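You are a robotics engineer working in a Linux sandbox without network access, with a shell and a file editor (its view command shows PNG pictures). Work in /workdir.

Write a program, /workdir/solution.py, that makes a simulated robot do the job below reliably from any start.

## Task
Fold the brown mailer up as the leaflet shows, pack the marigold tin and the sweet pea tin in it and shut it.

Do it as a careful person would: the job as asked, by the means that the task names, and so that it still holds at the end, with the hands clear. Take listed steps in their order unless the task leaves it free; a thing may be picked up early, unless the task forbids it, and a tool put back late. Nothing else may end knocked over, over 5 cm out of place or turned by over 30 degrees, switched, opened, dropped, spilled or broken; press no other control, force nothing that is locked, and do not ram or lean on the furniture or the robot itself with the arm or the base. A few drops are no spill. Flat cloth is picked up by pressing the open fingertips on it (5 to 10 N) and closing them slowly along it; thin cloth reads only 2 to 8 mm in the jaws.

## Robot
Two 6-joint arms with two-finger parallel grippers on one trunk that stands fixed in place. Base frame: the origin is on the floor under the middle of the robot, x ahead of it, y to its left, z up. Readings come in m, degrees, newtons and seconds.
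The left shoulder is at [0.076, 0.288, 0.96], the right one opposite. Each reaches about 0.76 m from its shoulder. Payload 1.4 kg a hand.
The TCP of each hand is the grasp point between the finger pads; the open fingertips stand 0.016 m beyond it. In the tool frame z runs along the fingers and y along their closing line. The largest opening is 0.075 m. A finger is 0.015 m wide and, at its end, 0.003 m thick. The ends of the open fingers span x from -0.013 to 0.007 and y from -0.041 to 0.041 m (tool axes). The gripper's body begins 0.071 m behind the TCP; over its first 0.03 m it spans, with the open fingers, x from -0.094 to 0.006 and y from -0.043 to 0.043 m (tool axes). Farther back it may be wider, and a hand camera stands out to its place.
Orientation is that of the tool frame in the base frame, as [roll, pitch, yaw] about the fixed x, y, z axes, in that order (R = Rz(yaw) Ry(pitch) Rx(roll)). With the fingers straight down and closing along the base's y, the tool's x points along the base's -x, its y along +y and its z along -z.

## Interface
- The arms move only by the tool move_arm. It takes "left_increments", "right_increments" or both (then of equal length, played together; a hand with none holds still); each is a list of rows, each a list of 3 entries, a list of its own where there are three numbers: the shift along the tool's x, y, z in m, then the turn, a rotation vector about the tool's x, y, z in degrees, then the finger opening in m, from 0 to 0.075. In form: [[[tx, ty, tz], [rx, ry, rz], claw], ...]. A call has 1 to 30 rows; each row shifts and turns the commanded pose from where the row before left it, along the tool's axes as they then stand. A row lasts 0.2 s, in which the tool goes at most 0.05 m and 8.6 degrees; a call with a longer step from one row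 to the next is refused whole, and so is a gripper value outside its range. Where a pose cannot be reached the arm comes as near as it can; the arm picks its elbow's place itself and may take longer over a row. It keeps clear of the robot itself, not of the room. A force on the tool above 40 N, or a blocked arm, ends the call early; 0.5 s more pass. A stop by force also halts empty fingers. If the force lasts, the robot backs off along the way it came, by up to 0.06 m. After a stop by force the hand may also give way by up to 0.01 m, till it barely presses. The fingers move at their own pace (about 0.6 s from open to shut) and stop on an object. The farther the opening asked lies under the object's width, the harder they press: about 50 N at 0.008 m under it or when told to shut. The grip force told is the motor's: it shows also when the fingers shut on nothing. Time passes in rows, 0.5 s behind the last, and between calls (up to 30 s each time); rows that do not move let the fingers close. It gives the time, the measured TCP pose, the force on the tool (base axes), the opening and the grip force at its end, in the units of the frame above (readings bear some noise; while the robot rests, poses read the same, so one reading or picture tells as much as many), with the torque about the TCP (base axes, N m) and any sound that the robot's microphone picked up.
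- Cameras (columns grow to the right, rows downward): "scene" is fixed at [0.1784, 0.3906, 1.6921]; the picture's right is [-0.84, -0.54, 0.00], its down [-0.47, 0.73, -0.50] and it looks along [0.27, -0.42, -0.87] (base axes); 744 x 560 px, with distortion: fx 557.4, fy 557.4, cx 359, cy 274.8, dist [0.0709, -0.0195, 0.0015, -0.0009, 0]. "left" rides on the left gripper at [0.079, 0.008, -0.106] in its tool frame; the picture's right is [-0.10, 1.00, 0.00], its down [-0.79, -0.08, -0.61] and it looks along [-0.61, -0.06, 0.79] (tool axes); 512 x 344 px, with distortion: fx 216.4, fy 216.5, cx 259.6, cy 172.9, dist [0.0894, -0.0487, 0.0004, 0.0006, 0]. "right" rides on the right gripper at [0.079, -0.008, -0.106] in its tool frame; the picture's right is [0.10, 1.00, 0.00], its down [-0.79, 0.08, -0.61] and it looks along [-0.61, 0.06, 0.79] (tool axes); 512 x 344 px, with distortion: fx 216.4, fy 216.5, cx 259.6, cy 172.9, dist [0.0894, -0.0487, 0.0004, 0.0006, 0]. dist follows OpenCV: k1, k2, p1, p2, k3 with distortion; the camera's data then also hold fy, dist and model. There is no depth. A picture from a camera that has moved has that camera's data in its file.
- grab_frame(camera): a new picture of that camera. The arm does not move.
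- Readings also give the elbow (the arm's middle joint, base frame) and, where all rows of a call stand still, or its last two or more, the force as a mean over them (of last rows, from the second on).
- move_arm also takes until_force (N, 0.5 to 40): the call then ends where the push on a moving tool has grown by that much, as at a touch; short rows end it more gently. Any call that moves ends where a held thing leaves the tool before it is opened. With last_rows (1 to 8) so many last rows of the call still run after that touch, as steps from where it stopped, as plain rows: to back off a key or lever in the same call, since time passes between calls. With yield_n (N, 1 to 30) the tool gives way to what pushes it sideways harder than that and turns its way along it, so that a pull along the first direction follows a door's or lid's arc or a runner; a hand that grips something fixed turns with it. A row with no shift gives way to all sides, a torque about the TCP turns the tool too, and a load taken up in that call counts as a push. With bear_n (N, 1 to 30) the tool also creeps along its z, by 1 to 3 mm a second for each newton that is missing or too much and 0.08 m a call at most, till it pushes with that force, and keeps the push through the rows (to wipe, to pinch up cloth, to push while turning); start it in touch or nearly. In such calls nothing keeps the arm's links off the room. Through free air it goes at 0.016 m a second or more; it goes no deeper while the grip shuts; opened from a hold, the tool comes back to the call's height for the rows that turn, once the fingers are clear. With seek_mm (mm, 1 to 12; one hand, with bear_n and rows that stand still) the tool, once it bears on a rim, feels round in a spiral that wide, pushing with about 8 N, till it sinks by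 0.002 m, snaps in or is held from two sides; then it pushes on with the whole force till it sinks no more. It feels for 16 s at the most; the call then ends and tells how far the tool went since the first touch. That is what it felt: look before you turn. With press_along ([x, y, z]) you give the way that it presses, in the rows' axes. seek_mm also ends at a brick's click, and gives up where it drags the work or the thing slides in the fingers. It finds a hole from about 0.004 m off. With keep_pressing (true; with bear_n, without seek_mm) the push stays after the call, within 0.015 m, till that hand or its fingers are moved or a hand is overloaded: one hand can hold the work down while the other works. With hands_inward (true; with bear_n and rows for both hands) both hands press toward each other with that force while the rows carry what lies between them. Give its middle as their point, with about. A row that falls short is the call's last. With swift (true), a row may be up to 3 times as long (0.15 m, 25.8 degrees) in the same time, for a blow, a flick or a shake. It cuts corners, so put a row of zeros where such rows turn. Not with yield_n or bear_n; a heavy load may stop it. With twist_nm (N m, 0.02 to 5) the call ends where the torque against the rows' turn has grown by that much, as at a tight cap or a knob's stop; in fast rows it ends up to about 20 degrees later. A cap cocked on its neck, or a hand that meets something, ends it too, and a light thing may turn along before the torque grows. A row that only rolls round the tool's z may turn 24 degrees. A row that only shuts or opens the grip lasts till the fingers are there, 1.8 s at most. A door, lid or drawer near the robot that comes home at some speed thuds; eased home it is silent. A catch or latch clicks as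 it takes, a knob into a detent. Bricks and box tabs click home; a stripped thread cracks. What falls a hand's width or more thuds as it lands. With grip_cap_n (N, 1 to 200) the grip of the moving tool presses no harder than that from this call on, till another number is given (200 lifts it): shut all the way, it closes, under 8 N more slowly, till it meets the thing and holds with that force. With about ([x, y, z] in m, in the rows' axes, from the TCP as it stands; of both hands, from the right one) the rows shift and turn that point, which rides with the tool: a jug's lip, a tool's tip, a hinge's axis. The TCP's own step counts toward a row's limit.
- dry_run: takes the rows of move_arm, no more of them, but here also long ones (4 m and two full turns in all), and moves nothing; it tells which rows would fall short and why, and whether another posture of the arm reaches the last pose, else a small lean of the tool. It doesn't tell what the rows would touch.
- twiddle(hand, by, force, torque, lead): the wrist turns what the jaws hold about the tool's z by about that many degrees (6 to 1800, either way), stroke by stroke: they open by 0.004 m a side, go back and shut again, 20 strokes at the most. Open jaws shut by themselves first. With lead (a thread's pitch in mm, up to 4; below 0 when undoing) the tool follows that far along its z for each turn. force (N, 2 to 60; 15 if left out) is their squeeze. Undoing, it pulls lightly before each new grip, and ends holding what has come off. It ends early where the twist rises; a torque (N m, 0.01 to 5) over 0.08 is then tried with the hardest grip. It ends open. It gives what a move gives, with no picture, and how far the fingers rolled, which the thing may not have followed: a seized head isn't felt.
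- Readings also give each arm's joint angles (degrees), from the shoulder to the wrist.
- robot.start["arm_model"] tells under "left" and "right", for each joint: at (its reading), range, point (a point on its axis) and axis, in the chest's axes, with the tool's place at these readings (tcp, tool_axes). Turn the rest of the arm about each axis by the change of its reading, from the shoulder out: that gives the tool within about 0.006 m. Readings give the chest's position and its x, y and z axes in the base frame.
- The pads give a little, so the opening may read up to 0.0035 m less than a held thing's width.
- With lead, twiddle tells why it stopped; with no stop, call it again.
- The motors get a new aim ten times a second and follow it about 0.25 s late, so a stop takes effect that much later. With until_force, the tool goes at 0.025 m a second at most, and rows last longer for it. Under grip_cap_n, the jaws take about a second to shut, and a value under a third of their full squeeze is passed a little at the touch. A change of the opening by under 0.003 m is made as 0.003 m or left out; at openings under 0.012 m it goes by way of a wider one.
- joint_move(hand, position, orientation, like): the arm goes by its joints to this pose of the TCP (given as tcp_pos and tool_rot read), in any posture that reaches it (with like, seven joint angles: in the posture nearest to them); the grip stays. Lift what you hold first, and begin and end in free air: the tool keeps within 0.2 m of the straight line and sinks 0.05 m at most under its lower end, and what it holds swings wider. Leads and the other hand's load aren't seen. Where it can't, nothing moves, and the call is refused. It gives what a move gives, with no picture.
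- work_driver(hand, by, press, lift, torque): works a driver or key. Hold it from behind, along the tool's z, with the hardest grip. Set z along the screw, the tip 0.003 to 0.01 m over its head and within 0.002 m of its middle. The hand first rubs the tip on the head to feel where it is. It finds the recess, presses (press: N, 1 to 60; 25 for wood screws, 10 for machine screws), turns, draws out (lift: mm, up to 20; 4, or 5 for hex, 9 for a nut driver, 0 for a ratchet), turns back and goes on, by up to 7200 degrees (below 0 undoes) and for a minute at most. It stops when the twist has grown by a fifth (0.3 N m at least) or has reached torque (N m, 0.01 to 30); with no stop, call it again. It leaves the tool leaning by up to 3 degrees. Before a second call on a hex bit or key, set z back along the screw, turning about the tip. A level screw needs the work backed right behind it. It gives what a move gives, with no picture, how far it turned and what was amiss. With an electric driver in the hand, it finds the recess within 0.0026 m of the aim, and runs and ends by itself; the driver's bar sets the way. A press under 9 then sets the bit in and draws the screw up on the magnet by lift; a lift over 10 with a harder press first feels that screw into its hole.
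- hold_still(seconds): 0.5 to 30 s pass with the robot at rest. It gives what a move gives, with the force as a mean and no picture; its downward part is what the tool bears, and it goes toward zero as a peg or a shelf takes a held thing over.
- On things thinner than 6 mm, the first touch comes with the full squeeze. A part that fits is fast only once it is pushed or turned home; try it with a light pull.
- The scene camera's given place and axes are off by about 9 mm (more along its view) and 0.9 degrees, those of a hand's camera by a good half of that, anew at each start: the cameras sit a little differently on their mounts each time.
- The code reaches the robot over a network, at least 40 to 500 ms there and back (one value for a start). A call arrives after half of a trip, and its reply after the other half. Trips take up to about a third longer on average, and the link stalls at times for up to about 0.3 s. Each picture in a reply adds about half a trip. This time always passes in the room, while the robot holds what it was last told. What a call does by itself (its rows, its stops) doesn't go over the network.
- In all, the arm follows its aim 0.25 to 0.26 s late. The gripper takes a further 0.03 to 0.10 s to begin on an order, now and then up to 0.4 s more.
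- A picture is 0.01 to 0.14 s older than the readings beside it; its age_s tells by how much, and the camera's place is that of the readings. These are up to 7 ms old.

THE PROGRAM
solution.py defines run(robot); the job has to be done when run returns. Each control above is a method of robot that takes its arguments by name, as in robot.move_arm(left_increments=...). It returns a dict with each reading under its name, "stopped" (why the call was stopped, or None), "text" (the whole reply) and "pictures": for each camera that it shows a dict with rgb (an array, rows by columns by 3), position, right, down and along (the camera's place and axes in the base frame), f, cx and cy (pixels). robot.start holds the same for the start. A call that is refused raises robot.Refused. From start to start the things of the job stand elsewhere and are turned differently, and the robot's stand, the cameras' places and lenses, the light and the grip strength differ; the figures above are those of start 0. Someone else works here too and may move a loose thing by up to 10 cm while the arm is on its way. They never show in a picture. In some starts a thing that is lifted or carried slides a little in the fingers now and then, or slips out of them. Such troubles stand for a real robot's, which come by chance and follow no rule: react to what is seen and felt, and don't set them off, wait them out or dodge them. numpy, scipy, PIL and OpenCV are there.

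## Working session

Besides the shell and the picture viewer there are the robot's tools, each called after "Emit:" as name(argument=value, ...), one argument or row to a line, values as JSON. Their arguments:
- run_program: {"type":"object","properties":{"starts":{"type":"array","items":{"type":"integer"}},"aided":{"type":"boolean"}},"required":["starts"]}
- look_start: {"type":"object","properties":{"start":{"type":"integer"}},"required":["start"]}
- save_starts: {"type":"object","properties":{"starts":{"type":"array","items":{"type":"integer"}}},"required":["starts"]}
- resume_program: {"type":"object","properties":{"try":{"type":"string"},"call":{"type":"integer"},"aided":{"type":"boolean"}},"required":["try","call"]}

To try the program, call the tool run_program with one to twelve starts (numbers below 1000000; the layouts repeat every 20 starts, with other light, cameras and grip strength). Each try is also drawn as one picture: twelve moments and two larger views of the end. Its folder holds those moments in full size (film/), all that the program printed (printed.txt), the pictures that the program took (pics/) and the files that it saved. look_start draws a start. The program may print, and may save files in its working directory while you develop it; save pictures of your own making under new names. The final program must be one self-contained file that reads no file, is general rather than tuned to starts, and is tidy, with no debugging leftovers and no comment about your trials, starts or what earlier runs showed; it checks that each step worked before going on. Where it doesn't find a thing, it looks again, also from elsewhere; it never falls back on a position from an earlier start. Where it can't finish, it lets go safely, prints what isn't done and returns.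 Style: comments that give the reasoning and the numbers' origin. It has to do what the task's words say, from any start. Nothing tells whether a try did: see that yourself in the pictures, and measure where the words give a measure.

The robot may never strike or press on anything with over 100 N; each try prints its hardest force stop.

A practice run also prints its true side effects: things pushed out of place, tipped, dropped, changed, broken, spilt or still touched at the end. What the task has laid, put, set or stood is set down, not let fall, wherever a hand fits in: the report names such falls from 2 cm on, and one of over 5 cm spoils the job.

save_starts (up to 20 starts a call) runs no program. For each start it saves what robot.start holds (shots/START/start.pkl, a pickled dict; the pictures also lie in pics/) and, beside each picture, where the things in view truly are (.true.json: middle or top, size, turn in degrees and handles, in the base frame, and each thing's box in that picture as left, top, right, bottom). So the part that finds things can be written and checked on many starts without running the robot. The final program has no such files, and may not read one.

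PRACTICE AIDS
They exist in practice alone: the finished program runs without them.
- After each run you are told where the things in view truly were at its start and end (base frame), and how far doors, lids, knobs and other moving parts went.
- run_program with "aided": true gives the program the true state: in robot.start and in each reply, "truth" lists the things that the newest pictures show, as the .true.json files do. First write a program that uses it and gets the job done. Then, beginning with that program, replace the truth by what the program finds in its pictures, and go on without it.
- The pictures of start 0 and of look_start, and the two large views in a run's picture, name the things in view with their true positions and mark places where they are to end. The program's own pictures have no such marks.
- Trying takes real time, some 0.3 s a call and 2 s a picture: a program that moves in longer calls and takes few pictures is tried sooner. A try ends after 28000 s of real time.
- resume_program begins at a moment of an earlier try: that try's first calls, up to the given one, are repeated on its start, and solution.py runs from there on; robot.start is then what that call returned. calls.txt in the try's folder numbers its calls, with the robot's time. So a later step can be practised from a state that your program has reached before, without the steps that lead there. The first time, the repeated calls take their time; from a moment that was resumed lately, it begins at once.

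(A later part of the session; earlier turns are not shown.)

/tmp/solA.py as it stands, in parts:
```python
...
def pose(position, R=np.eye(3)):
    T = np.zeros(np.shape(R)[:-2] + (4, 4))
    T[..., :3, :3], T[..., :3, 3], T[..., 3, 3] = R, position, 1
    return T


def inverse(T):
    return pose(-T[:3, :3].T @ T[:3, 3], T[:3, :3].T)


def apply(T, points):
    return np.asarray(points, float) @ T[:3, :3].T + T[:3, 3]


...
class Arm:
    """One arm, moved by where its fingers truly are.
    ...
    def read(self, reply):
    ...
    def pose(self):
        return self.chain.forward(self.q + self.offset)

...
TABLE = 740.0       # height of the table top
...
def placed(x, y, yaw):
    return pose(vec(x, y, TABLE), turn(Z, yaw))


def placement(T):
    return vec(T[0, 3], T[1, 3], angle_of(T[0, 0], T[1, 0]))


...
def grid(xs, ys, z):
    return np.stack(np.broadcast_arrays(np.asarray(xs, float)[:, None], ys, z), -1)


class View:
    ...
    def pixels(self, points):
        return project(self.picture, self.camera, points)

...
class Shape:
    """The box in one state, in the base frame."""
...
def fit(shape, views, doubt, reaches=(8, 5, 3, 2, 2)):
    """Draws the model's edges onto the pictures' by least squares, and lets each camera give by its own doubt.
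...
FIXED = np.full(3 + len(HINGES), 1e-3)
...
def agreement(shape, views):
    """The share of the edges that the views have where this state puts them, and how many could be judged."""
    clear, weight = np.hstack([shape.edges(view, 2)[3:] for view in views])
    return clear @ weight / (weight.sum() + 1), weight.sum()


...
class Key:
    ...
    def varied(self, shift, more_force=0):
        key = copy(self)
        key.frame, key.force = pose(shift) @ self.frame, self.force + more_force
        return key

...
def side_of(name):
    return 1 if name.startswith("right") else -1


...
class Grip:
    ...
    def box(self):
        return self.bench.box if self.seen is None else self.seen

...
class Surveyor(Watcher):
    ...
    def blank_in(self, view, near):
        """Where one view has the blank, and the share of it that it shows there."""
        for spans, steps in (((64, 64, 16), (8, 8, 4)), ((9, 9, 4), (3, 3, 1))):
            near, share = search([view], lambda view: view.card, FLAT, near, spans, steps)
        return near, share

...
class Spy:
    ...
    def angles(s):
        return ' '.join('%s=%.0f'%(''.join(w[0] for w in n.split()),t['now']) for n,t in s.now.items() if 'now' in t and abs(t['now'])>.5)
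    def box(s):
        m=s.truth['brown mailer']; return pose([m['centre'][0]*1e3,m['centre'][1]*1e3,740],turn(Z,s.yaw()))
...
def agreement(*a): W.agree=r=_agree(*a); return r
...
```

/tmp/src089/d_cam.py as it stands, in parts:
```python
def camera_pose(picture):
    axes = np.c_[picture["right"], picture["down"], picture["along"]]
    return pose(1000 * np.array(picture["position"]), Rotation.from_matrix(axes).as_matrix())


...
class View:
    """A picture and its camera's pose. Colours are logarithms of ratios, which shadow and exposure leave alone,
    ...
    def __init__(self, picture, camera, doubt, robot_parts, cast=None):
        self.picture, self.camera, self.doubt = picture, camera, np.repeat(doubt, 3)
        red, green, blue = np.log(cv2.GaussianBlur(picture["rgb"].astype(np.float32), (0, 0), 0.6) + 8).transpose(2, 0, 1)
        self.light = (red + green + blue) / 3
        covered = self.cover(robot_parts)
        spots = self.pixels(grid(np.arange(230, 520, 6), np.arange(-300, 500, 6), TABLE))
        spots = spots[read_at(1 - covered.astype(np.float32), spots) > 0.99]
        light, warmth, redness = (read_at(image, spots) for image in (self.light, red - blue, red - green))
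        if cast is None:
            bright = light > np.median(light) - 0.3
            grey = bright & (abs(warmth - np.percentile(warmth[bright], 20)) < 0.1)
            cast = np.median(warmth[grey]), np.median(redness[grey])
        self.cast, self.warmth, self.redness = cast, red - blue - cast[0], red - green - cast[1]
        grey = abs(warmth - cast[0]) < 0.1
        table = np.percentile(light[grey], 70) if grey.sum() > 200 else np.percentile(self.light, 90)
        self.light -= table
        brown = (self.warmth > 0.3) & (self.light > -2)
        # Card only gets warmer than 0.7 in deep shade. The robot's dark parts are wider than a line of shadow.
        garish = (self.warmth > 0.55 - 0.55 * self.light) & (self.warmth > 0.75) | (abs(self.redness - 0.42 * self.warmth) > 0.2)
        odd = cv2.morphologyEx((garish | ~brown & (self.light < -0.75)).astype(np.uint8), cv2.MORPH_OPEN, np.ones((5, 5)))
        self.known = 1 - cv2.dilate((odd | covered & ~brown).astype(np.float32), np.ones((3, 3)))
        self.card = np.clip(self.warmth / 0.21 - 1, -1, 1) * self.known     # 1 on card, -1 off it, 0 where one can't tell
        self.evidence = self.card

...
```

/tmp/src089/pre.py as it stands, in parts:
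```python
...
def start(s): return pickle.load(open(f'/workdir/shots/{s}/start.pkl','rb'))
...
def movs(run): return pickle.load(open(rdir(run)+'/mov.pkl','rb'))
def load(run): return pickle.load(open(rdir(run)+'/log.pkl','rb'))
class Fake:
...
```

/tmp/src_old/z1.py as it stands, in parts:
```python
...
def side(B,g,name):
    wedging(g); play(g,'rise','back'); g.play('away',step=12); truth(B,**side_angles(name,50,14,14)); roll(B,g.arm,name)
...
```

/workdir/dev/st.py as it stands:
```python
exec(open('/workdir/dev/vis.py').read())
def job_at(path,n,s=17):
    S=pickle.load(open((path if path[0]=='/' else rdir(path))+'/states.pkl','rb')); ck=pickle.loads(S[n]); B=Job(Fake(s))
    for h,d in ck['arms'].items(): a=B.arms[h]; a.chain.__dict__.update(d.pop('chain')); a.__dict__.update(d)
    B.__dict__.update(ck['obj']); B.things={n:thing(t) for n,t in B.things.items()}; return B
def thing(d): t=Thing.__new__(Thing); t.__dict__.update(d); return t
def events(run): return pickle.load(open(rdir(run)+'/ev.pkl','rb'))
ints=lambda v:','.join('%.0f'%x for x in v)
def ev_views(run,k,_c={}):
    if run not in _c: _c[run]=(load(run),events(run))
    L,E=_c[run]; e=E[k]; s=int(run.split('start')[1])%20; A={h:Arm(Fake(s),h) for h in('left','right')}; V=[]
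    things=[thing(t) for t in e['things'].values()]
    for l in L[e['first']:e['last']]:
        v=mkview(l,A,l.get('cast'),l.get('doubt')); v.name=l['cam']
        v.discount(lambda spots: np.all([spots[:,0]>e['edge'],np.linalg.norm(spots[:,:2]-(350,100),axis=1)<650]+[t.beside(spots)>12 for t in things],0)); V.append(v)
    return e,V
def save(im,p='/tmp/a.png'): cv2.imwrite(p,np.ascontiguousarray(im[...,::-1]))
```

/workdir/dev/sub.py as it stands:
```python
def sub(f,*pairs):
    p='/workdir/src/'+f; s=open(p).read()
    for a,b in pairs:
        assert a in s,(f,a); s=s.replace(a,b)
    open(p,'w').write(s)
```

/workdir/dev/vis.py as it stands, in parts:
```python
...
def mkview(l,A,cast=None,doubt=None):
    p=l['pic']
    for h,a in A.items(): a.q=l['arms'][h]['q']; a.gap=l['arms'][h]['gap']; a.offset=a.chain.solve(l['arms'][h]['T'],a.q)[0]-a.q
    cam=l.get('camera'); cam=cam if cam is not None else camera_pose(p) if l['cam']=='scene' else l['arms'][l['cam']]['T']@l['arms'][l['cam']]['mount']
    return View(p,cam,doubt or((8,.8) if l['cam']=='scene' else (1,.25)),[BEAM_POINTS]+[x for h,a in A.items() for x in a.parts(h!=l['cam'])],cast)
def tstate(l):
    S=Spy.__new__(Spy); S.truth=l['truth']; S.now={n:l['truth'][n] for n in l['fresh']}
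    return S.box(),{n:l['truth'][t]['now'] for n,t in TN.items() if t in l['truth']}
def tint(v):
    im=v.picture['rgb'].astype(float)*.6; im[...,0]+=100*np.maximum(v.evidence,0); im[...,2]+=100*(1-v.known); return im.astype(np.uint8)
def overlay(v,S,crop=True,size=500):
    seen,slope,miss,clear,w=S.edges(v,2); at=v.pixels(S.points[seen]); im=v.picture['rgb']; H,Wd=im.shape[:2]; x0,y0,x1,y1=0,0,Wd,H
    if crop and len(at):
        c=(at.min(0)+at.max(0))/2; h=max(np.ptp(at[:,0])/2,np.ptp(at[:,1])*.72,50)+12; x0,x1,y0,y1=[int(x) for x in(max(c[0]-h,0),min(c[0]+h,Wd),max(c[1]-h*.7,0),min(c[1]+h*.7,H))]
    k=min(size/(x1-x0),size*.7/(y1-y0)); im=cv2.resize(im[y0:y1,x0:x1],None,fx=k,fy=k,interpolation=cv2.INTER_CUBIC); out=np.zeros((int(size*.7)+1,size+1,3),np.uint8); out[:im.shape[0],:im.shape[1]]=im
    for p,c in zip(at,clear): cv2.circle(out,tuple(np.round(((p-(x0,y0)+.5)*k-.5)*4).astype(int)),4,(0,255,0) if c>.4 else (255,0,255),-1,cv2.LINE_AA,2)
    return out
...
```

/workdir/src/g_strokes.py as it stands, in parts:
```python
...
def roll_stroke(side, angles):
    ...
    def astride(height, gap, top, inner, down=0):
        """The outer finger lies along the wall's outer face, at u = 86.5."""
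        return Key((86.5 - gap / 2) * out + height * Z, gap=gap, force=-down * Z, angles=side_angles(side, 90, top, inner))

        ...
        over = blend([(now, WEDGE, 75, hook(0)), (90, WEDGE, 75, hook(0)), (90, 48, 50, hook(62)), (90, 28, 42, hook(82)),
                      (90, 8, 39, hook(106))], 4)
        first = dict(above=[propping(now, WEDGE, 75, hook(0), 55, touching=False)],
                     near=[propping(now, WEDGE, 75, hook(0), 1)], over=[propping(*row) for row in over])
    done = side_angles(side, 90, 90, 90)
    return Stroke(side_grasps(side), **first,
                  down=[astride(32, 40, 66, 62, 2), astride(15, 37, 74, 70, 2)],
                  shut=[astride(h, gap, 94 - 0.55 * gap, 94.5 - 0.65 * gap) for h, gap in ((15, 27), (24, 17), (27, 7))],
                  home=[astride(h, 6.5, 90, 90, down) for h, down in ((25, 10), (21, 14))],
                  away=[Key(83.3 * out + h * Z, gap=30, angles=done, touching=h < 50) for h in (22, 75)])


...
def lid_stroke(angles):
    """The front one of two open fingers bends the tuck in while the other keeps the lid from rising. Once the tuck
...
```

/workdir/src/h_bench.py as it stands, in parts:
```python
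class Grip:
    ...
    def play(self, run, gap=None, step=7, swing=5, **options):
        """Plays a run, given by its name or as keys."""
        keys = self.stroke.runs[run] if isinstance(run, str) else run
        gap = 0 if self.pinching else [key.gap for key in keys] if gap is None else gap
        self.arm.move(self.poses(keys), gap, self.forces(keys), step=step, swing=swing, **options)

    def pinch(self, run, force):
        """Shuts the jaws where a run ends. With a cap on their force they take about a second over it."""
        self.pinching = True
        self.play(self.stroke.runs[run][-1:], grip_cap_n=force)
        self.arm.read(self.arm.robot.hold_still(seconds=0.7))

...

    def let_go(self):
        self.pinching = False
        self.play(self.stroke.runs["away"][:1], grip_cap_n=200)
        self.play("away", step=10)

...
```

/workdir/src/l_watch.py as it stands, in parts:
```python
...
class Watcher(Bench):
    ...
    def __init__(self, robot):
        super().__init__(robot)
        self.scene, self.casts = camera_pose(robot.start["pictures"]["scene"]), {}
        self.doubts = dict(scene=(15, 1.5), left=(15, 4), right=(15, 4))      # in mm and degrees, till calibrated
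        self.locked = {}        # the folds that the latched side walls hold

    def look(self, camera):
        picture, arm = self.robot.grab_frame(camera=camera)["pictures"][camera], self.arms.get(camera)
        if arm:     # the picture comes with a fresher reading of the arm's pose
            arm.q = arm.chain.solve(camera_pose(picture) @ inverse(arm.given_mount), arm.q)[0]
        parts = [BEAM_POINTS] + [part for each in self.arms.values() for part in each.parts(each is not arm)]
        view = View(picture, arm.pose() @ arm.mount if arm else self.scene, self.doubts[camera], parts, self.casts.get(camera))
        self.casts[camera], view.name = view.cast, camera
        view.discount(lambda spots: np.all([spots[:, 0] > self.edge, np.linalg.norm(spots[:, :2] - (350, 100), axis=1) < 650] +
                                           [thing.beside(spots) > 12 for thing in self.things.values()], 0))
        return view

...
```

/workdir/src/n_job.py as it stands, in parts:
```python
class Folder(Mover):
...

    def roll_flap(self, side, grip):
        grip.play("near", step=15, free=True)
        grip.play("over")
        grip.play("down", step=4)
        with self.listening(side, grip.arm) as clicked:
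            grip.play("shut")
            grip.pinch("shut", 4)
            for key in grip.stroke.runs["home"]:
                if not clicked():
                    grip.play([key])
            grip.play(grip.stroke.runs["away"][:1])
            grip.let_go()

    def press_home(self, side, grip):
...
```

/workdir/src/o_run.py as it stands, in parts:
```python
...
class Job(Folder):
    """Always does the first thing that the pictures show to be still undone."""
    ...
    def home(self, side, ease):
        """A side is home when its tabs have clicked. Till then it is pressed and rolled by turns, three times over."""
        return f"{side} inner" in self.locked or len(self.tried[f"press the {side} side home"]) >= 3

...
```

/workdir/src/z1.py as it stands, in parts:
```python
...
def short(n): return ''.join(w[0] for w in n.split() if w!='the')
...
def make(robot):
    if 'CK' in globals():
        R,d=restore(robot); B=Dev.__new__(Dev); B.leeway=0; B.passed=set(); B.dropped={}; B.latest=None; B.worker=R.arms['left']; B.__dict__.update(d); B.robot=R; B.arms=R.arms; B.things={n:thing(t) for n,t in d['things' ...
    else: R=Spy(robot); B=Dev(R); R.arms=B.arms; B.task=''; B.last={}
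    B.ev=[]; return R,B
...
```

```bash
cd /workdir; cat > /tmp/d96.py <<'E'
exec(open('/workdir/dev/st.py').read())
run='090_start96'; L=load(run); A={h:Arm(Fake(16),h) for h in('left','right')}
B=Job(Fake(16)); box,_=tstate(L[0]); B.box=box; ims=[]
for k,l in enumerate(L[:26]):
    v=mkview(l,A,l.get('cast'),l.get('doubt')); place,share=B.blank_in(v,placement(B.box)); v.camera=B.box@inverse(placed(*place))@v.camera
    shape,cov,(w,)=fit(Shape(B.box,{}),[v],FIXED,(30,30,24,18,14,10,7,5,3,2,2)); ag=agreement(shape,[w])
    print(k,l['n'],l['cam'],'cast %.2f %.2f'%l['cast'],ints(place),'share %.2f'%share,'agree %.2f/%.0f'%ag)
    if k in(0,1,3,4,5,6): 
        im=overlay(w,shape,crop=False,size=400); ims.append(np.vstack([im,cv2.resize(tint(v),(im.shape[1],270))]))
save(np.hstack(ims[:4]))
E
python3 /tmp/d96.py
```

```text
0 1 scene cast 0.10 0.02 371,226,-60 share 0.82 agree 0.98/312
1 7 left cast -0.01 -0.03 360,212,-58 share 0.60 agree 0.96/246
2 8 scene cast 0.10 0.02 371,226,-60 share 0.81 agree 0.98/296
3 11 left cast -0.01 -0.03 363,212,-60 share 0.72 agree 0.96/250
4 14 left cast -0.01 -0.03 384,228,-57 share 0.58 agree 0.97/237
5 17 left cast -0.01 -0.03 376,226,-59 share 0.60 agree 0.97/167
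6 20 left cast -0.01 -0.03 379,244,-63 share 0.48 agree 0.97/146
7 22 left cast -0.01 -0.03 379,245,-64 share 0.69 agree 0.94/173
8 25 left cast -0.01 -0.03 381,228,-61 share 0.64 agree 0.96/167
9 27 left cast -0.01 -0.03 374,231,-61 share 0.54 agree 0.94/133
10 29 left cast -0.01 -0.03 381,220,-63 share 0.58 agree 0.96/193
11 39 right cast 0.51 0.21 444,158,-80 share -0.47 agree 0.01/160
12 42 right cast 0.51 0.21 444,158,-81 share -0.64 agree 0.01/186
13 44 right cast 0.51 0.21 301,301,-41 share -0.40 agree 0.01/163
14 47 right cast 0.51 0.21 444,176,-68 share -0.29 agree 0.03/108
15 50 right cast 0.51 0.21 298,304,-42 share -0.40 agree 0.01/154
16 52 right cast 0.51 0.21 298,158,-77 share -0.40 agree 0.01/137
17 55 right cast 0.51 0.21 444,158,-67 share -0.45 agree 0.01/139
18 57 right cast 0.51 0.21 444,158,-72 share -0.37 agree 0.01/121
19 58 scene cast 0.10 0.02 380,217,-58 share 0.44 agree 0.98/214
20 61 left cast -0.01 -0.03 392,215,-58 share 0.66 agree 0.96/174
21 62 scene cast 0.10 0.02 374,226,-60 share 0.82 agree 0.98/312
22 65 left cast -0.01 -0.03 386,223,-55 share 0.68 agree 0.97/257
23 68 left cast -0.01 -0.03 381,231,-58 share 0.58 agree 0.96/239
24 71 left cast -0.01 -0.03 374,228,-59 share 0.59 agree 0.97/164
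25 74 left cast -0.01 -0.03 382,244,-63 share 0.48 agree 0.97/146
```

View /tmp/a.png

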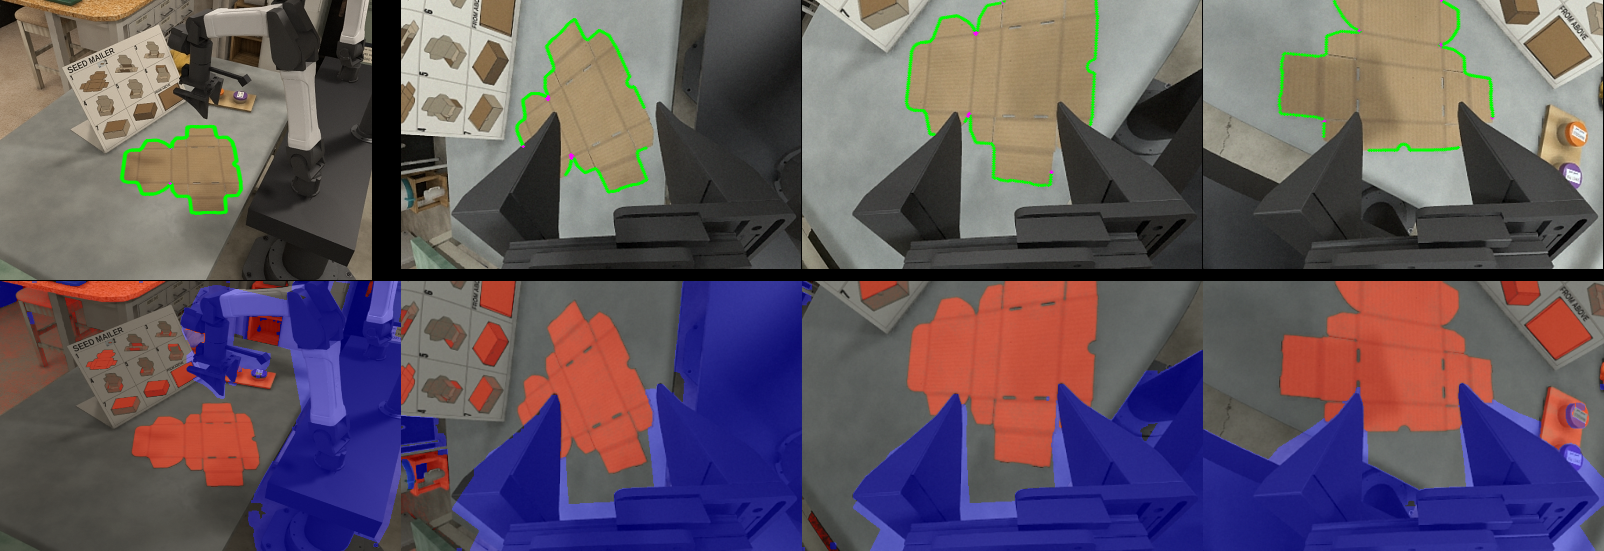

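```bash
cd /workdir; cat > /tmp/d96.py <<'E'
exec(open('/workdir/dev/st.py').read())
run='090_start96'; L=load(run); A={h:Arm(Fake(16),h) for h in('left','right')}
ims=[]
for k in (11,12,13): 
    l=L[k]; v=mkview(l,A,None,l.get('doubt')); print(k,'%.2f %.2f'%v.cast); im=l['pic']['rgb'].copy()
    for p in v.pixels(grid(np.arange(230,520,12),np.arange(-300,500,12),TABLE)).reshape(-1,2): cv2.circle(im,tuple(np.clip(p,-9,999).astype(int)),1,(0,255,0))
    ims.append(im)
save(np.hstack(ims))
C=[]
for d in sorted(glob.glob('/workdir/runs/08[789]_*')+glob.glob('/workdir/runs/090_*')):
    try: L=pickle.load(open(d+'/log.pkl','rb'))
    except Exception: continue
    c={l['cam']:l.get('cast') for l in L}; C.append([c.get(k) or (0,0) for k in('scene','left','right')])
C=np.array(C); print(len(C)); print(np.sort(C[:,:,0].ravel()).round(2)[[0,1,2,3,-6,-5,-4,-3,-2,-1]]*100, np.sort(C[:,:,1].ravel()).round(2)[[0,1,2,3,-6,-5,-4,-3,-2,-1]]*100)
E
python3 /tmp/d96.py
```

```text
11 0.51 0.21
12 0.08 0.03
13 0.09 0.03
42
[-15. -15. -14. -12.  12.  14.  14.  14.  17.  51.] [-10. -10.  -9.  -9.   4.   4.   5.   6.   7.  21.]
```

View /tmp/a.png

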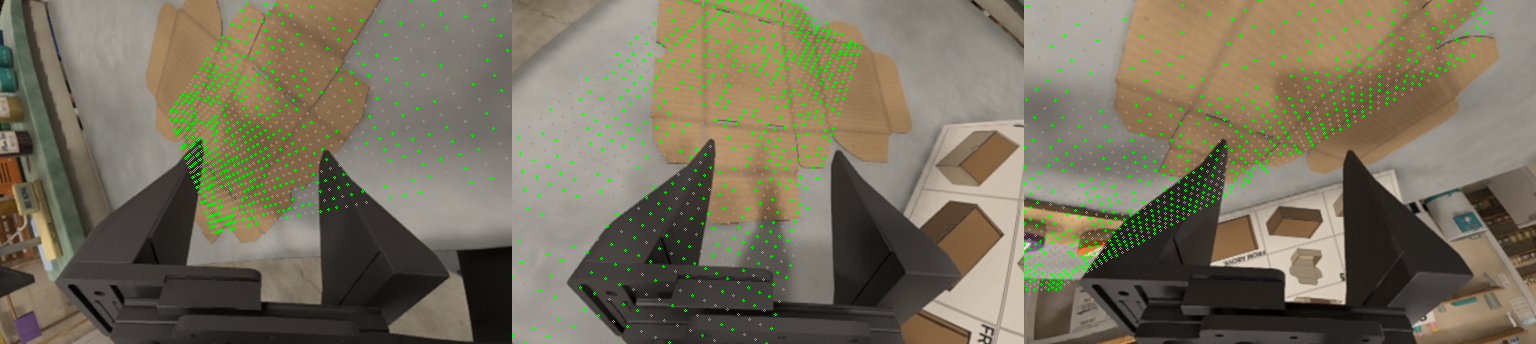

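```bash
cd /workdir; cat > /tmp/e.py <<'E'
exec(open('/workdir/dev/sub.py').read())
sub('l_watch.py',('''self.scene, self.casts = camera_pose(robot.start["pictures"]["scene"]), {}''','''self.scene, self.casts = camera_pose(robot.start["pictures"]["scene"]), defaultdict(list)'''),
('''        view = View(picture, arm.pose() @ arm.mount if arm else self.scene, self.doubts[camera], parts, self.casts.get(camera))
        self.casts[camera], view.name = view.cast, camera
''','''        shot, casts = (picture, arm.pose() @ arm.mount if arm else self.scene, self.doubts[camera], parts), self.casts[camera]
        if len(casts) < 5:      # one view may show too little bare table, so the middle one of five tells the cast
            casts.append(View(*shot).cast)
        view = View(*shot, sorted(casts)[(len(casts) - 1) // 2])
        view.name = camera
'''))
sub('d_cam.py',("np.percentile(warmth[bright], 20)","np.percentile(warmth[bright], 12)"))
sub('z1.py',("B.charts={};","B.casts={k:v if isinstance(v,list) else [v]*5 for k,v in B.casts.items()}; B.charts={};"))
E
python3 /tmp/e.py; cat runs/090_start97/story.txt | sed -n 9,20p | cut -c1-260; cat > /tmp/d97.py <<'E'
exec(open('/workdir/dev/st.py').read())
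run='090_start97'; E=events(run); M=movs(run); L=load(run)
for k in (68,70,71,74,79,86,93):
    e=E[k]; print(k,e['kind'],e['n'],' '.join('%s=%.1f(%.0f)'%(short(n),a,e['got'][1].get(n,0)) for n,a in e['true'][1].items() if n in('front','back','left outer','left top','left inner','left front ear','left back ear')))
for lo,hi,k in((678,694,70),(707,724,73)):
  box=E[k]['seen'] if E[k].get('seen') is not None else E[k]['got'][0]; B=job_at(run,674,17); a=B.arms['left']
  for m in M:
    if lo<=m['n']<=hi and m['hand']==['left']:
        r=m['r']; a.read(r); T=inverse(box)@a.pose(); print(m['n'],m['kw'],'tip',ints(apply(T,(0,0,16+a.extra))),'F',ints(box[:3,:3].T@a.force),'gap %.1f grip %.1f'%(a.gap,a.grip),(r['stopped'] or '')[:60],r.get('heard',''))
E
python3 /tmp/d97.py
```

```text
258 rbw ;to 400,30,15 ;l 0 ;20 0.89 | slid54 ;to 400,30,15 ;l 0 ;23 0.92 | slid67 ;to 400,30,15 ;l 0 ;26 0.90 | slid55 ;l 10 ;29 0.82 b=90 lbe=-37 rbe=-37 |
350 rfw ;r 0 ;! the right arm stopped: row 10 (row 10: the arm would meet the other arm;short by 0.006 m and 0.0 degrees) ['raise_wall', 'overfold', 'play'] ;32 0.86 f=52 |
379 rfw ;r 20 ;35 0.86 f=91 lfe=-38 rfe=-38 |
409 flbei ;to 400,30,-75 ;l 0 ;37 0.86 | ;l 5 ;40 0.82 b=83 lbe=88 |
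447 flfei ;to 375,90,-120 ;l 0 ;42 0.77 | ;l 0 ;45 0.77 f=81 lfe=88 |
491 frbei ;to 375,30,-105 ;l 0 ;47 0.79 f=90 rbe=-29 | ;r 5 ;50 0.80 b=72 rbe=85 |
531 frfei ;to 350,150,105 ;l 0 ;52 0.68 | ;to 350,150,105 ;l 0 ;54 0.77 | ;l 0 ;57 0.82 f=77 rfe=87 |
584 sbw ;to 375,60,-105 ;l 0 ;59 0.85 f=90 | ;l 48 ;61 0.81 b=90 |
614 rlf ;to 375,30,-120 ;l 0 ;63 0.80 | ;to 375,30,-120 ;r 40 ;65 0.77 | ;l 24 ;68 0.82 lo=46 lt=7 li=24 | lbe+14
674 rlfi ;l 30 ;71 0.78 lo=51 lt=43 li=62 |
703 rlfi ;l 30 ;74 0.77 b=87 |
733 rlfi ;to 400,120,-90 ;l 0 ;76 0.85 | ;l 24 ;79 0.87 |
68 inspect 665 f=88.3(89) b=87.9(88) lo=45.8(44) lt=6.8(14) li=24.0(19) lfe=88.3(88) lbe=87.7(101)
70 aim 679 f=88.3(89) b=87.8(88) lo=45.5(44) lt=6.8(14) li=24.0(19) lfe=88.3(88) lbe=87.7(101)
71 inspect 695 f=88.2(89) b=87.5(87) lo=51.2(50) lt=43.0(45) li=61.5(62) lfe=88.3(87) lbe=87.7(87)
74 inspect 725 f=87.7(88) b=87.1(87) lo=51.6(51) lt=43.0(45) li=63.4(63) lfe=88.3(87) lbe=87.7(86)
79 inspect 774 f=89.7(90) b=86.2(87) lo=51.8(51) lt=43.0(41) li=64.4(67) lfe=88.3(89) lbe=87.7(88)
86 inspect 839 f=89.3(90) b=84.4(84) lo=51.8(51) lt=43.0(39) li=65.2(70) lfe=88.4(89) lbe=87.7(88)
93 inspect 903 f=84.1(85) b=87.2(87) lo=51.8(51) lt=43.0(34) li=65.2(75) lfe=87.5(91) lbe=87.7(89)
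679 {} tip -185,-11,94 F -3,1,1 gap 46.1 grip 0.0  
681 {} tip -175,-10,54 F -1,-0,2 gap 46.1 grip 0.0  
682 {} tip -80,-11,47 F -1,1,3 gap 46.1 grip 0.1  
683 {} tip -69,-13,14 F -0,-0,3 gap 37.2 grip 0.0  
684 {} tip -83,-14,23 F 1,-0,-3 gap 7.0 grip 0.6  
685 {'grip_cap_n': 4} tip -83,-14,23 F 1,-1,-0 gap 6.2 grip 7.3  
687 {} tip -84,-17,19 F -0,2,7 gap 6.5 grip 5.4  
688 {} tip -84,-23,7 F 1,3,6 gap 6.5 grip 4.4  
689 {} tip -82,-22,9 F 0,2,-7 gap 6.5 grip 4.5  
690 {'grip_cap_n': 200} tip -83,-23,8 F 0,-2,-1 gap 30.5 grip 0.1  
691 {} tip -81,-9,75 F -0,1,-3 gap 30.5 grip 0.1  
694 {'grip_cap_n': 200} tip -82,-7,76 F 1,-3,2 gap 42.5 grip 0.0  
709 {} tip -142,-9,90 F -1,0,2 gap 74.9 grip 0.0  
711 {} tip -98,-10,59 F -3,2,-1 gap 74.9 grip 0.0  
712 {} tip -64,-11,45 F -2,3,-1 gap 39.6 grip 0.4  
713 {} tip -69,-20,10 F 0,-0,2 gap 36.5 grip 0.3  
714 {} tip -82,-16,22 F 1,-1,-5 gap 6.0 grip 18.3  
715 {'grip_cap_n': 4} tip -82,-15,24 F 1,1,-4 gap 6.2 grip 8.3  
717 {} tip -82,-17,19 F 1,1,9 gap 6.5 grip 5.9  
718 {} tip -82,-21,10 F 1,2,8 gap 6.5 grip 5.8  
719 {} tip -81,-20,11 F 1,4,-8 gap 6.5 grip 6.1  
720 {'grip_cap_n': 200} tip -81,-18,16 F 1,2,-4 gap 30.5 grip 0.1  
721 {} tip -81,-10,76 F -0,-0,-2 gap 30.5 grip 0.1  
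724 {'grip_cap_n': 200} tip -80,-10,75 F -0,1,2 gap 42.5 grip 0.0  
```

```bash
cd /workdir; cat > /tmp/dr.py <<'E'
exec(open('/workdir/dev/st.py').read())
for d in sorted(glob.glob('/workdir/runs/089_*')+glob.glob('/workdir/runs/090_*')):
    run=d.split('/')[-1]; M=movs(run); E=events(run); s=int(run.split('start')[1])%20; cnt=0
    for i,m in enumerate(M):
        if m['kw'].get('grip_cap_n')==4 and cnt<3:
            cnt+=1; e=[e for e in E if e['n']<=m['n']][-1]; h=m['hand'][0]; A=e['true'][1]; side='left' if 'left' in e['task'] else 'right'
            S=pickle.load(open(d+'/states.pkl','rb')); B=job_at(run,max(n for n in S if n<=m['n']),s); a=B.arms[h]; box=e['seen'] if e.get('seen') is not None else e['got'][0]; o=[]
            for x in M[i-2:i+4]:
                r=x['r']; a.read(r); T=inverse(box)@a.pose(); p=apply(T,(0,0,16+a.extra))
                if x['kw'].get('grip_cap_n')==200: break
                o.append('%.0f,%.0f,%.0f F%.0f g%.1f/%.0f%s'%(abs(p[0]),p[1],p[2],a.force[2],a.gap,a.grip,' CLICK' if 'click' in str(r.get('heard')) else ''))
                if 'CLICK' in o[-1]: break
            tilt=np.degrees(np.arcsin(T[0,2]))*side_of(side)
            print(run[-2:],side[0],'f%.0f b%.0f t%.0f i%.0f'%(A['front'],A['back'],A[side+' top'],A[side+' inner']),'tilt%.0f'%tilt,'|'.join(o[1:2]+o[3:]))
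E
python3 /tmp/dr.py
```

```text
62 l f90 b89 t10 i17 tilt0 83,-22,24 F-5 g6.8/2|83,-22,24 F0 g6.5/8|83,-23,23 F9 g6.5/8|82,-24,15 F7 g6.5/5 CLICK
62 r f90 b88 t22 i12 tilt-0 85,-5,21 F-4 g6.7/2|85,-6,21 F-0 g6.3/8|84,-9,15 F7 g6.5/5 CLICK
63 r f89 b86 t12 i19 tilt0 85,-21,25 F-2 g7.2/1|85,-21,25 F-3 g6.5/7|86,-22,23 F10 g6.5/8 CLICK
68 r f90 b87 t18 i17 tilt0 83,-23,28 F-2 g7.7/0|83,-23,28 F0 g6.5/8|84,-22,27 F8 g6.5/6 CLICK
69 l f89 b86 t12 i15 tilt-0 81,-5,21 F-5 g6.6/1|81,-6,21 F0 g6.3/8|81,-7,19 F6 g6.5/5|80,-11,12 F7 g6.5/5 CLICK
69 r f90 b87 t14 i17 tilt0 84,-12,22 F-2 g7.7/0|84,-12,22 F-1 g6.5/8|85,-14,20 F7 g6.5/5 CLICK
71 l f87 b85 t13 i18 tilt-0 82,-3,26 F-4 g6.0/36|82,-3,25 F-0 g6.4/6|81,-5,23 F9 g6.4/6 CLICK
71 r f90 b87 t17 i14 tilt0 83,-23,25 F-3 g6.9/1|83,-23,25 F0 g6.4/8|84,-24,23 F8 g6.7/6 CLICK
72 l f88 b86 t15 i15 tilt-0 82,-16,24 F-4 g6.8/1|82,-16,24 F-0 g6.5/8|82,-17,22 F9 g6.5/6 CLICK
72 r f90 b87 t14 i18 tilt-0 83,-27,16 F-6 g6.5/4|83,-27,16 F1 g6.5/4|82,-29,12 F6 g6.5/4 CLICK
74 l f89 b86 t10 i18 tilt-0 83,-7,21 F-6 g6.5/2|82,-7,21 F0 g6.5/7|83,-8,19 F8 g6.5/6|83,-10,12 F7 g6.5/5 CLICK
74 r f90 b88 t14 i18 tilt0 87,6,22 F-5 g6.1/23|87,6,22 F-0 g6.5/8|86,3,19 F8 g6.5/8|87,-0,10 F9 g6.5/6 CLICK
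75 l f89 b87 t14 i19 tilt-0 84,-25,28 F-3 g7.2/1|83,-25,28 F-4 g6.4/8|83,-27,24 F8 g6.7/6 CLICK
75 r f90 b88 t16 i16 tilt-0 85,-14,22 F-1 g6.7/1|84,-14,22 F0 g6.4/9|85,-16,18 F7 g6.4/6 CLICK
78 l f88 b85 t10 i18 tilt0 83,-5,22 F-6 g6.7/1|83,-5,22 F0 g6.4/6|84,-7,21 F9 g6.4/6 CLICK
78 r f90 b88 t15 i18 tilt-0 84,-6,15 F-3 g6.4/3|83,-6,16 F0 g6.4/3|84,-10,12 F5 g6.6/4|84,-12,4 F8 g6.7/5 CLICK
79 l f89 b88 t13 i16 tilt-0 82,-14,27 F-0 g7.6/0|82,-14,27 F-0 g6.3/8|81,-17,23 F8 g6.6/6 CLICK
79 r f88 b88 t8 i24 tilt0 84,-20,22 F-4 g5.9/36|84,-21,23 F0 g6.3/8|85,-22,20 F8 g6.6/6 CLICK
80 l f89 b87 t10 i17 tilt-1 83,-16,26 F-3 g6.8/1|83,-16,26 F1 g6.4/8|83,-19,20 F7 g6.6/5 CLICK
80 r f90 b87 t14 i17 tilt0 84,-15,25 F-2 g7.7/0|85,-15,25 F-0 g6.4/7|84,-17,20 F9 g6.6/5 CLICK
81 l f90 b90 t10 i18 tilt-0 84,-10,27 F2 g6.7/1|84,-10,27 F2 g6.4/6|84,-12,23 F12 g6.6/7 CLICK
81 r f90 b89 t16 i18 tilt0 83,8,22 F-2 g6.6/1|83,8,22 F1 g6.2/9|85,7,19 F9 g6.5/6|86,4,7 F10 g6.5/6 CLICK
82 l f90 b87 t9 i17 tilt0 84,-11,28 F-3 g6.8/1|85,-12,28 F0 g6.5/8|84,-13,18 F7 g6.5/6 CLICK
82 r f90 b88 t16 i17 tilt-0 84,-11,19 F0 g7.1/0|84,-12,19 F0 g6.5/8|85,-14,15 F7 g6.5/5 CLICK
83 l f89 b88 t13 i14 tilt-1 84,-27,22 F-6 g5.9/34|83,-27,23 F-0 g6.7/6|80,-34,14 F5 g6.7/6|79,-35,11 F11 g6.7/6 CLICK
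83 r f89 b87 t14 i16 tilt-0 83,-25,19 F-2 g6.7/0|83,-26,19 F1 g6.3/8|84,-27,16 F8 g6.3/8|84,-31,5 F10 g6.7/5 CLICK
84 l f90 b86 t10 i17 tilt-0 82,-6,27 F-4 g6.8/1|83,-6,27 F-0 g6.5/8|82,-8,24 F10 g6.5/6 CLICK
84 r f90 b87 t17 i17 tilt-0 83,-20,26 F-2 g7.6/1|83,-20,26 F-0 g6.5/6|84,-20,21 F11 g6.5/6 CLICK
85 l f89 b90 t11 i17 tilt-0 82,-1,31 F-0 g7.8/0|82,-1,31 F0 g6.5/6|82,-2,25 F12 g6.8/7 CLICK
85 r f90 b90 t20 i14 tilt0 85,-20,19 F-4 g6.5/6|85,-20,18 F1 g6.5/6|86,-21,16 F7 g6.5/7|86,-22,13 F10 g6.5/6 CLICK
86 l f92 b91 t12 i17 tilt-1 81,-19,28 F-1 g7.8/0|81,-19,28 F1 g6.4/9|80,-21,22 F8 g6.4/6 CLICK
86 r f91 b89 t18 i17 tilt0 83,-11,22 F-2 g7.0/0|83,-11,22 F0 g6.4/8|85,-12,18 F9 g6.4/8 CLICK
87 l f88 b85 t15 i16 tilt-0 82,-24,26 F-3 g6.1/36|82,-24,26 F-2 g6.5/8|83,-26,22 F9 g6.5/6 CLICK
87 r f90 b87 t20 i12 tilt-0 84,-13,18 F-4 g6.5/2|84,-14,17 F-0 g6.5/8|84,-17,13 F7 g6.5/7|83,-22,3 F8 g6.5/5 CLICK
90 l f90 b89 t14 i18 tilt0 83,-22,22 F-4 g6.0/33|83,-22,21 F-0 g6.3/8|84,-23,19 F8 g6.6/5 CLICK
90 r f88 b88 t11 i18 tilt0 84,-4,20 F-4 g6.0/22|83,-5,20 F0 g6.3/7|83,-6,17 F7 g6.3/8|83,-12,7 F7 g6.6/5 CLICK
93 l f88 b88 t13 i17 tilt-1 83,-25,26 F-5 g6.1/26|83,-25,26 F-0 g6.4/7|80,-30,18 F6 g6.7/5|79,-35,11 F6 g7.0/5
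93 r f90 b88 t51 i10 tilt0 83,-19,27 F-3 g6.7/2|83,-19,27 F-0 g6.4/7|84,-21,20 F8 g6.4/6 CLICK
97 l f88 b88 t7 i24 tilt-0 83,-14,23 F-3 g7.0/1|83,-14,23 F0 g6.2/8|84,-17,19 F7 g6.5/5|84,-23,7 F6 g6.5/4
97 l f88 b87 t43 i61 tilt-0 82,-16,22 F-5 g6.0/18|82,-15,24 F-4 g6.2/8|82,-17,19 F9 g6.5/6|82,-21,10 F8 g6.5/6
97 l f90 b86 t43 i63 tilt-0 82,-26,23 F-4 g6.7/1|82,-26,23 F0 g6.2/8|82,-27,21 F8 g6.5/5|83,-29,12 F7 g6.5/5
```

```bash
cd /workdir; cat > /tmp/e.py <<'E'
exec(open('/workdir/dev/sub.py').read())
sub('n_job.py',('''    def roll_flap(self, side, grip):
''','''    def roll_flap(self, side, grip):
        """It is the pads' friction that drags the tabs home. Where a light squeeze gives too little, a harder one follows."""
'''),('''            grip.play("shut")
            grip.pinch("shut", 4)
            for key in grip.stroke.runs["home"]:
                if not clicked():
                    grip.play([key])
            grip.play(grip.stroke.runs["away"][:1])
            grip.let_go()
''','''            for squeeze in (4, 10, 16):
                grip.play("shut")
                grip.pinch("shut", squeeze)
                for key in grip.stroke.runs["home"]:
                    if not clicked():
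                        grip.play([key.varied(0 * Z, -1.2 * squeeze * Z)])      # two pads, at a friction of about 0.6
                grip.play("ease")
                grip.loosen("ease")
                if clicked():
                    break
            grip.play("away", step=10)
'''))
sub('g_strokes.py',("((25, 10), (21, 14))],","((25, 5), (21, 9))], ease=[astride(15, 27, 90, 90)],"))
sub('h_bench.py',('''    def let_go(self):
        self.pinching = False
        self.play(self.stroke.runs["away"][:1], grip_cap_n=200)
''','''    def loosen(self, run):
        self.pinching = False
        self.play(self.stroke.runs[run][:1], grip_cap_n=200)

    def let_go(self):
        self.loosen("away")
'''))
E
python3 /tmp/e.py; grep -n "^def tuck_key" -A70 src/g_strokes.py | sed -n 12,70p
```

```text
296-def lower_stroke(angles):
297-    """Folds the lid half down, so that it springs back to about 25 degrees and leaves room for a hand behind it."""
298-    def key(lid, tuck, off=0, **more):
299-        point = on_panel("tuck", dict(back=90, lid=lid, tuck=tuck), 0, 209.8 + 34, FINGER + off)[0]
300-        return Key(point, tilted(FRONT, 0.3 * (lid + tuck) - 14), angles=dict(lid=lid, tuck=tuck), **more)
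301-
302-    lid, tuck = angles["lid"], angles["tuck"]
303-    return Stroke(leanings(FRONT, range(-40, 41, 10), 0.1), above=[key(lid, tuck, 40, touching=False)],
304-                  near=[key(lid, tuck, 12, touching=False)], draw=[key(*row) for row in blend([(lid, tuck), (58, tuck + 12)], 10)],
305-                  away=[key(a, tuck, off) for a, off in ((50, 2), (38, 2), (25, 4), (25, 45))])
306-
307-
308-def lid_stroke(angles):
309-    """The front one of two open fingers bends the tuck in while the other keeps the lid from rising. Once the tuck
310-    is inside, the front finger rises over the wall and lets it go, and the finger on top presses the lid home.
311-
312-    At first the lid has to give way faster than the tuck, or the fingertip would slip toward the crease. The tuck's
313-    edge clears the front wall from a bend of 102 degrees on; 130 is aimed at, as each mm of play costs two.
314-    """
315-    def on_top(lid, tilt, gap, down, off=0, **more):
316-        folds, swing = dict(back=90, lid=lid, tuck=min(180 - lid, 105)), tilted(FRONT, tilt)
317-        return Key(on_panel("lid", folds, 0, 160, off)[0] + swing @ FRONT * gap / 2, swing, gap, -down * Z, folds, **more)
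318-
319-    lid, tuck = angles["lid"], angles["tuck"]
320-    low = min(lid + 22, 53)
321-    draw = blend([(lid, tuck, 6), (low, tuck + 13, 5), (low + 2, max(tuck + 20, 85), 3), (low + 3, 130, 1), (72, 130, 1)], 4)
322-    return Stroke(leanings(FRONT, range(-40, 41, 10), 0.1), above=[tuck_key(lid, tuck, off=40, touching=False)],
323-                  near=[tuck_key(lid, tuck, off=12, touching=False)], draw=[tuck_key(*row) for row in draw],
324-                  press=[on_top(72, 12, 46, 1.5), on_top(72, 3, 66, 1.5), on_top(82, 1, 66, 3), on_top(91, 0, 66, 6)],
325-                  away=[on_top(90, 0, 66, 0, off, touching=off < 50) for off in (0, 10, 60)])
326-
327-
328-def stop_stroke():
329-    """Shut fingertips stand against the back wall, so that the box cannot slide away from a push on the tuck."""
330-    key = lambda off, height, **more: Key(vec(0, 54.3 + off, height), **more)
331-    clear = [key(15, 35, touching=False), key(30, 70, touching=False)]
332-    return Stroke(pointings(range(11, 67, 11)), above=clear[1:], near=clear[:1], press=[key(1.5, 38)], away=clear)
333-
334-
335-def carry_stroke(way, grasps, point, swing=np.eye(3)):
336-    """The jaws take standing card by its faces, and slide the box along `way`, its poses in its present frame."""
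337-    key = lambda height, moved=np.eye(4), gap=CARD, **more: Key(point + height * swing[:, 2], swing, gap, moved=moved, **more)
338-    return Stroke(grasps, above=[key(55, gap=40, touching=False)], near=[key(0, gap=40)], shut=[key(0)],
339-                  slide=[key(3, T) for T in way[:-1]] + [key(0, way[-1])],
340-                  away=[key(height, way[-1], gap=30, touching=height == 0) for height in (0, 55)])
341-
342-
343-def wall_carry(way, sides):
344-    """By the front wall, or by a finished side wall. With a way that goes nowhere the jaws just hold the box."""
345-    grasps = leanings(FRONT, range(-50, 51, 10), 0.1, [(u, -54, 0) for u in (-45, -25, 25, 45)])
346-    grasps += leanings(X, range(-50, 51, 10), 0.1, [(u, v, 0) for u in (-83, 83) for v in (-25, 0)]) * sides
347-    return carry_stroke(way, grasps, 27 * Z)
348-
349-
350-def tuck_carry(way, angles):
351-    """By the tuck, while the lid stands up. The empty box is so light that the creases below hardly give."""
352-    T = panel_poses(angles)["tuck"]
353-    grasps = leanings(Y, range(-50, 51, 10), 0.1, [(u, 0, 0) for u in (-30, 0, 30)])
354-    return carry_stroke(way, grasps, apply(T, (0, 232, CARD / 2)), T[:3, :3] @ turn(X, -90))
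```

```bash
cd /workdir; cat > /tmp/e.py <<'E'
exec(open('/workdir/dev/sub.py').read())
sub('n_job.py',('''                grip.play("ease")
                grip.loosen("ease")
''','''                grip.play(grip.stroke.runs["away"][:1])
                grip.loosen()
'''))
sub('g_strokes.py',(" ease=[astride(15, 27, 90, 90)],",""))
sub('h_bench.py',("def loosen(self, run):","def loosen(self):"),("self.stroke.runs[run][:1], grip_cap_n=200",'self.stroke.runs["away"][:1], grip_cap_n=200'),('self.loosen("away")','self.loosen()'))
E
python3 /tmp/e.py; cat > /tmp/ds.py <<'E'
exec(open('/workdir/dev/st.py').read())
for d in sorted(glob.glob('/workdir/runs/089_*')+glob.glob('/workdir/runs/090_*')):
    run=d.split('/')[-1]; M=movs(run); E=events(run); s=int(run.split('start')[1])%20; S=pickle.load(open(d+'/states.pkl','rb'))
    for k,e in enumerate(E):
        if e['task']=='shut the lid' and e['kind']=='inspect' and e['guesses'] and E[k-1]['kind']=='aim':
            w,hd=E[k-1],E[k-2]; B=job_at(run,max(n for n in S if n<=w['n']),s); mv=[m for m in M if w['n']<m['n']<=e['n'] and m['name']=='move_arm']; h=mv[0]['hand'][0]; a=B.arms[h]; p=a.partner
            box=w['seen'] if w.get('seen') is not None else w['got'][0]; tb=w['true'][0]; own=[m for m in mv if m['hand']==[h]]; A=w['true'][1]; G=w['got'][1]; o=[]
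            dr=[m for m in own if np.linalg.norm(np.array(m['r'][h+'_tcp_pos'])-own[0]['r'][h+'_tcp_pos'])>.03]
            for m in dr[:2]:
                a.read(m['r']); p.read(m['r']); T=inverse(box)@a.pose(); f=apply(T,(0,a.gap/2,16+a.extra)),apply(T,(0,-a.gap/2,16+a.extra)); f=min(f,key=lambda x:x[1])
                o.append('%s F%s g%.0f'%(ints(f[1:]),ints((box[:3,:3].T@a.force)[1:]),a.gap))
            st=apply(inverse(tb)@p.pose(),(0,0,16+p.extra))
            mvd=placement(inverse(tb)@e['true'][0])
            print(run[-2:],h[0],'yaw%.0f'%placement(box)[2],'l%.0f(%.0f) t%.0f(%.0f)'%(A['lid'],w['angles']['lid'],A['tuck'],w['angles']['tuck']),'seen',ints(apply(inverse(tb)@box,(0,-30,110))-(0,-30,110)),'|'.join(o),'stop',ints(st[1:]),'moved',ints(mvd),'=> l%.0f t%.0f'%(e['true'][1]['lid'],e['true'][1]['tuck']))
st=lid_stroke(dict(lid=22,tuck=49))
for key in st.runs['draw'][::3]+st.runs['draw'][-1:]+st.runs['press']: print(ints(apply(key.frame,(0,-key.gap/2,0))[1:]),ints(key.force[1:]),{k:round(v) for k,v in key.angles.items() if k!='back'},end='; ')
E
python3 /tmp/ds.py
```

```text
68 l yaw150 l28(29) t48(49) seen -1,-1,1 -41,85 F-1,4 g40|-44,55 F-3,4 g40 stop 59,40 moved 0,1,-0 => l92 t88
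69 r yaw-76 l28(30) t47(45) seen -0,-1,-2 -36,80 F3,2 g40|-40,56 F0,-2 g40 stop 58,42 moved 0,1,-0 => l91 t89
71 l yaw150 l25(26) t50(49) seen -1,-1,1 -38,89 F-2,5 g40|-43,56 F-2,3 g40 stop 59,40 moved 0,1,-0 => l92 t88
72 l yaw135 l15(17) t51(50) seen 0,-2,-1 -30,102 F-1,4 g40|-42,56 F3,3 g40 stop 56,44 moved 3,-1,-0 => l91 t88
74 r yaw-72 l27(28) t50(49) seen -0,-2,-0 -39,76 F-2,2 g40|-41,56 F2,0 g40 stop 61,41 moved 0,0,0 => l91 t88
75 l yaw136 l21(22) t50(51) seen -3,-1,1 -36,98 F-3,4 g40|-44,54 F-1,2 g40 stop 57,39 moved 1,1,1 => l92 t88
78 l yaw150 l27(28) t51(50) seen -1,-1,2 -43,79 F-2,6 g40|-44,53 F-2,3 g40 stop 60,38 moved -0,2,-1 => l92 t88
79 r yaw81 l20(19) t41(41) seen -1,-3,-1 -30,98 F1,2 g41|-41,54 F2,3 g41 stop 58,42 moved -1,2,-1 => l91 t88
80 l yaw153 l20(22) t48(48) seen -2,-0,0 -39,94 F-1,2 g40|-44,70 F-3,11 g40 stop 59,38 moved -0,1,-0 => l49 t50
80 l yaw153 l49(50) t50(50) seen 0,1,1 -41,71 F-3,8 g40|-40,54 F-3,3 g40 stop 65,36 moved -0,3,-1 => l92 t88
81 l yaw165 l28(29) t52(52) seen 0,-1,2 -40,74 F-1,3 g40|-41,54 F-2,3 g40 stop 60,40 moved 1,1,0 => l92 t88
82 l yaw-180 l27(28) t50(49) seen 1,-2,2 -39,73 F-0,2 g40|-40,53 F-2,3 g40 stop 59,39 moved -0,2,-1 => l92 t88
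83 l yaw134 l21(22) t51(51) seen -3,-1,2 -42,87 F-3,2 g40|-45,57 F-1,1 g40 stop 62,36 moved -0,4,-1 => l50 t46
83 l yaw133 l50(51) t46(45) seen -2,2,1 -45,55 F-0,2 g40|-45,51 F-1,1 g40 stop 67,36 moved 2,6,0 => l53 t49
83 l yaw133 l53(54) t49(49) seen -2,1,1 -44,55 F-2,2 g40|-64,54 F-2,9 g66 stop 66,36 moved 1,3,1 => l54 t46
83 l yaw134 l54(55) t46(46) seen -4,1,2 -40,55 F-2,2 g40|-61,53 F-1,10 g66 stop 62,37 moved -0,4,0 => l92 t88
84 l yaw165 l27(27) t50(51) seen -1,-1,0 -38,81 F-1,4 g40|-40,55 F-3,3 g40 stop 58,41 moved 1,1,-1 => l91 t88
85 r yaw-77 l29(30) t51(49) seen -1,-1,-1 -35,83 F0,2 g40|-39,59 F1,1 g40 stop 59,43 moved -1,2,-2 => l91 t88
86 r yaw73 l16(17) t47(46) seen -0,-2,-1 -33,104 F1,4 g40|-44,72 F3,5 g40 stop 57,42 moved -1,-0,-0 => l51 t50
86 r yaw73 l51(52) t50(52) seen -0,-0,-1 -40,55 F3,2 g40|-60,50 F1,8 g66 stop 59,40 moved -0,1,-1 => l92 t88
87 l yaw134 l21(23) t50(50) seen 0,0,0 -41,85 F-1,2 g40|-44,71 F-1,8 g40 stop 59,42 moved 1,2,-0 => l49 t49
87 l yaw133 l49(50) t49(49) seen 1,0,1 -43,70 F-0,8 g40|-64,54 F-1,10 g66 stop 60,38 moved 1,4,0 => l52 t49
87 l yaw134 l52(53) t49(49) seen 0,1,0 -43,52 F0,2 g40|-65,51 F-2,9 g66 stop 60,39 moved 1,4,0 => l92 t88
90 r yaw-75 l28(28) t51(51) seen 2,-0,-1 -32,81 F1,1 g40|-37,58 F-1,0 g40 stop 59,42 moved 0,1,-1 => l91 t88
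93 l yaw134 l21(22) t50(50) seen -2,-2,-0 -33,95 F-3,2 g40|-40,53 F0,2 g40 stop 58,42 moved -1,1,-0 => l91 t88
-27,153 -0,-0 {'lid': 28, 'tuck': 52}; -51,120 0,-0 {'lid': 44, 'tuck': 62}; -49,109 1,-1 {'lid': 46, 'tuck': 79}; -38,96 2,-2 {'lid': 46, 'tuck': 108}; -30,82 1,-2 {'lid': 53, 'tuck': 130}; -35,54 2,-1 {'lid': 72, 'tuck': 130}; -35,54 2,-1 {'lid': 72, 'tuck': 130}; -43,61 -0,-2 {'lid': 72, 'tuck': 105}; -64,67 -0,-2 {'lid': 72, 'tuck': 105}; -66,60 -0,-3 {'lid': 82, 'tuck': 98}; -67,53 -0,-6 {'lid': 91, 'tuck': 89}; 
```

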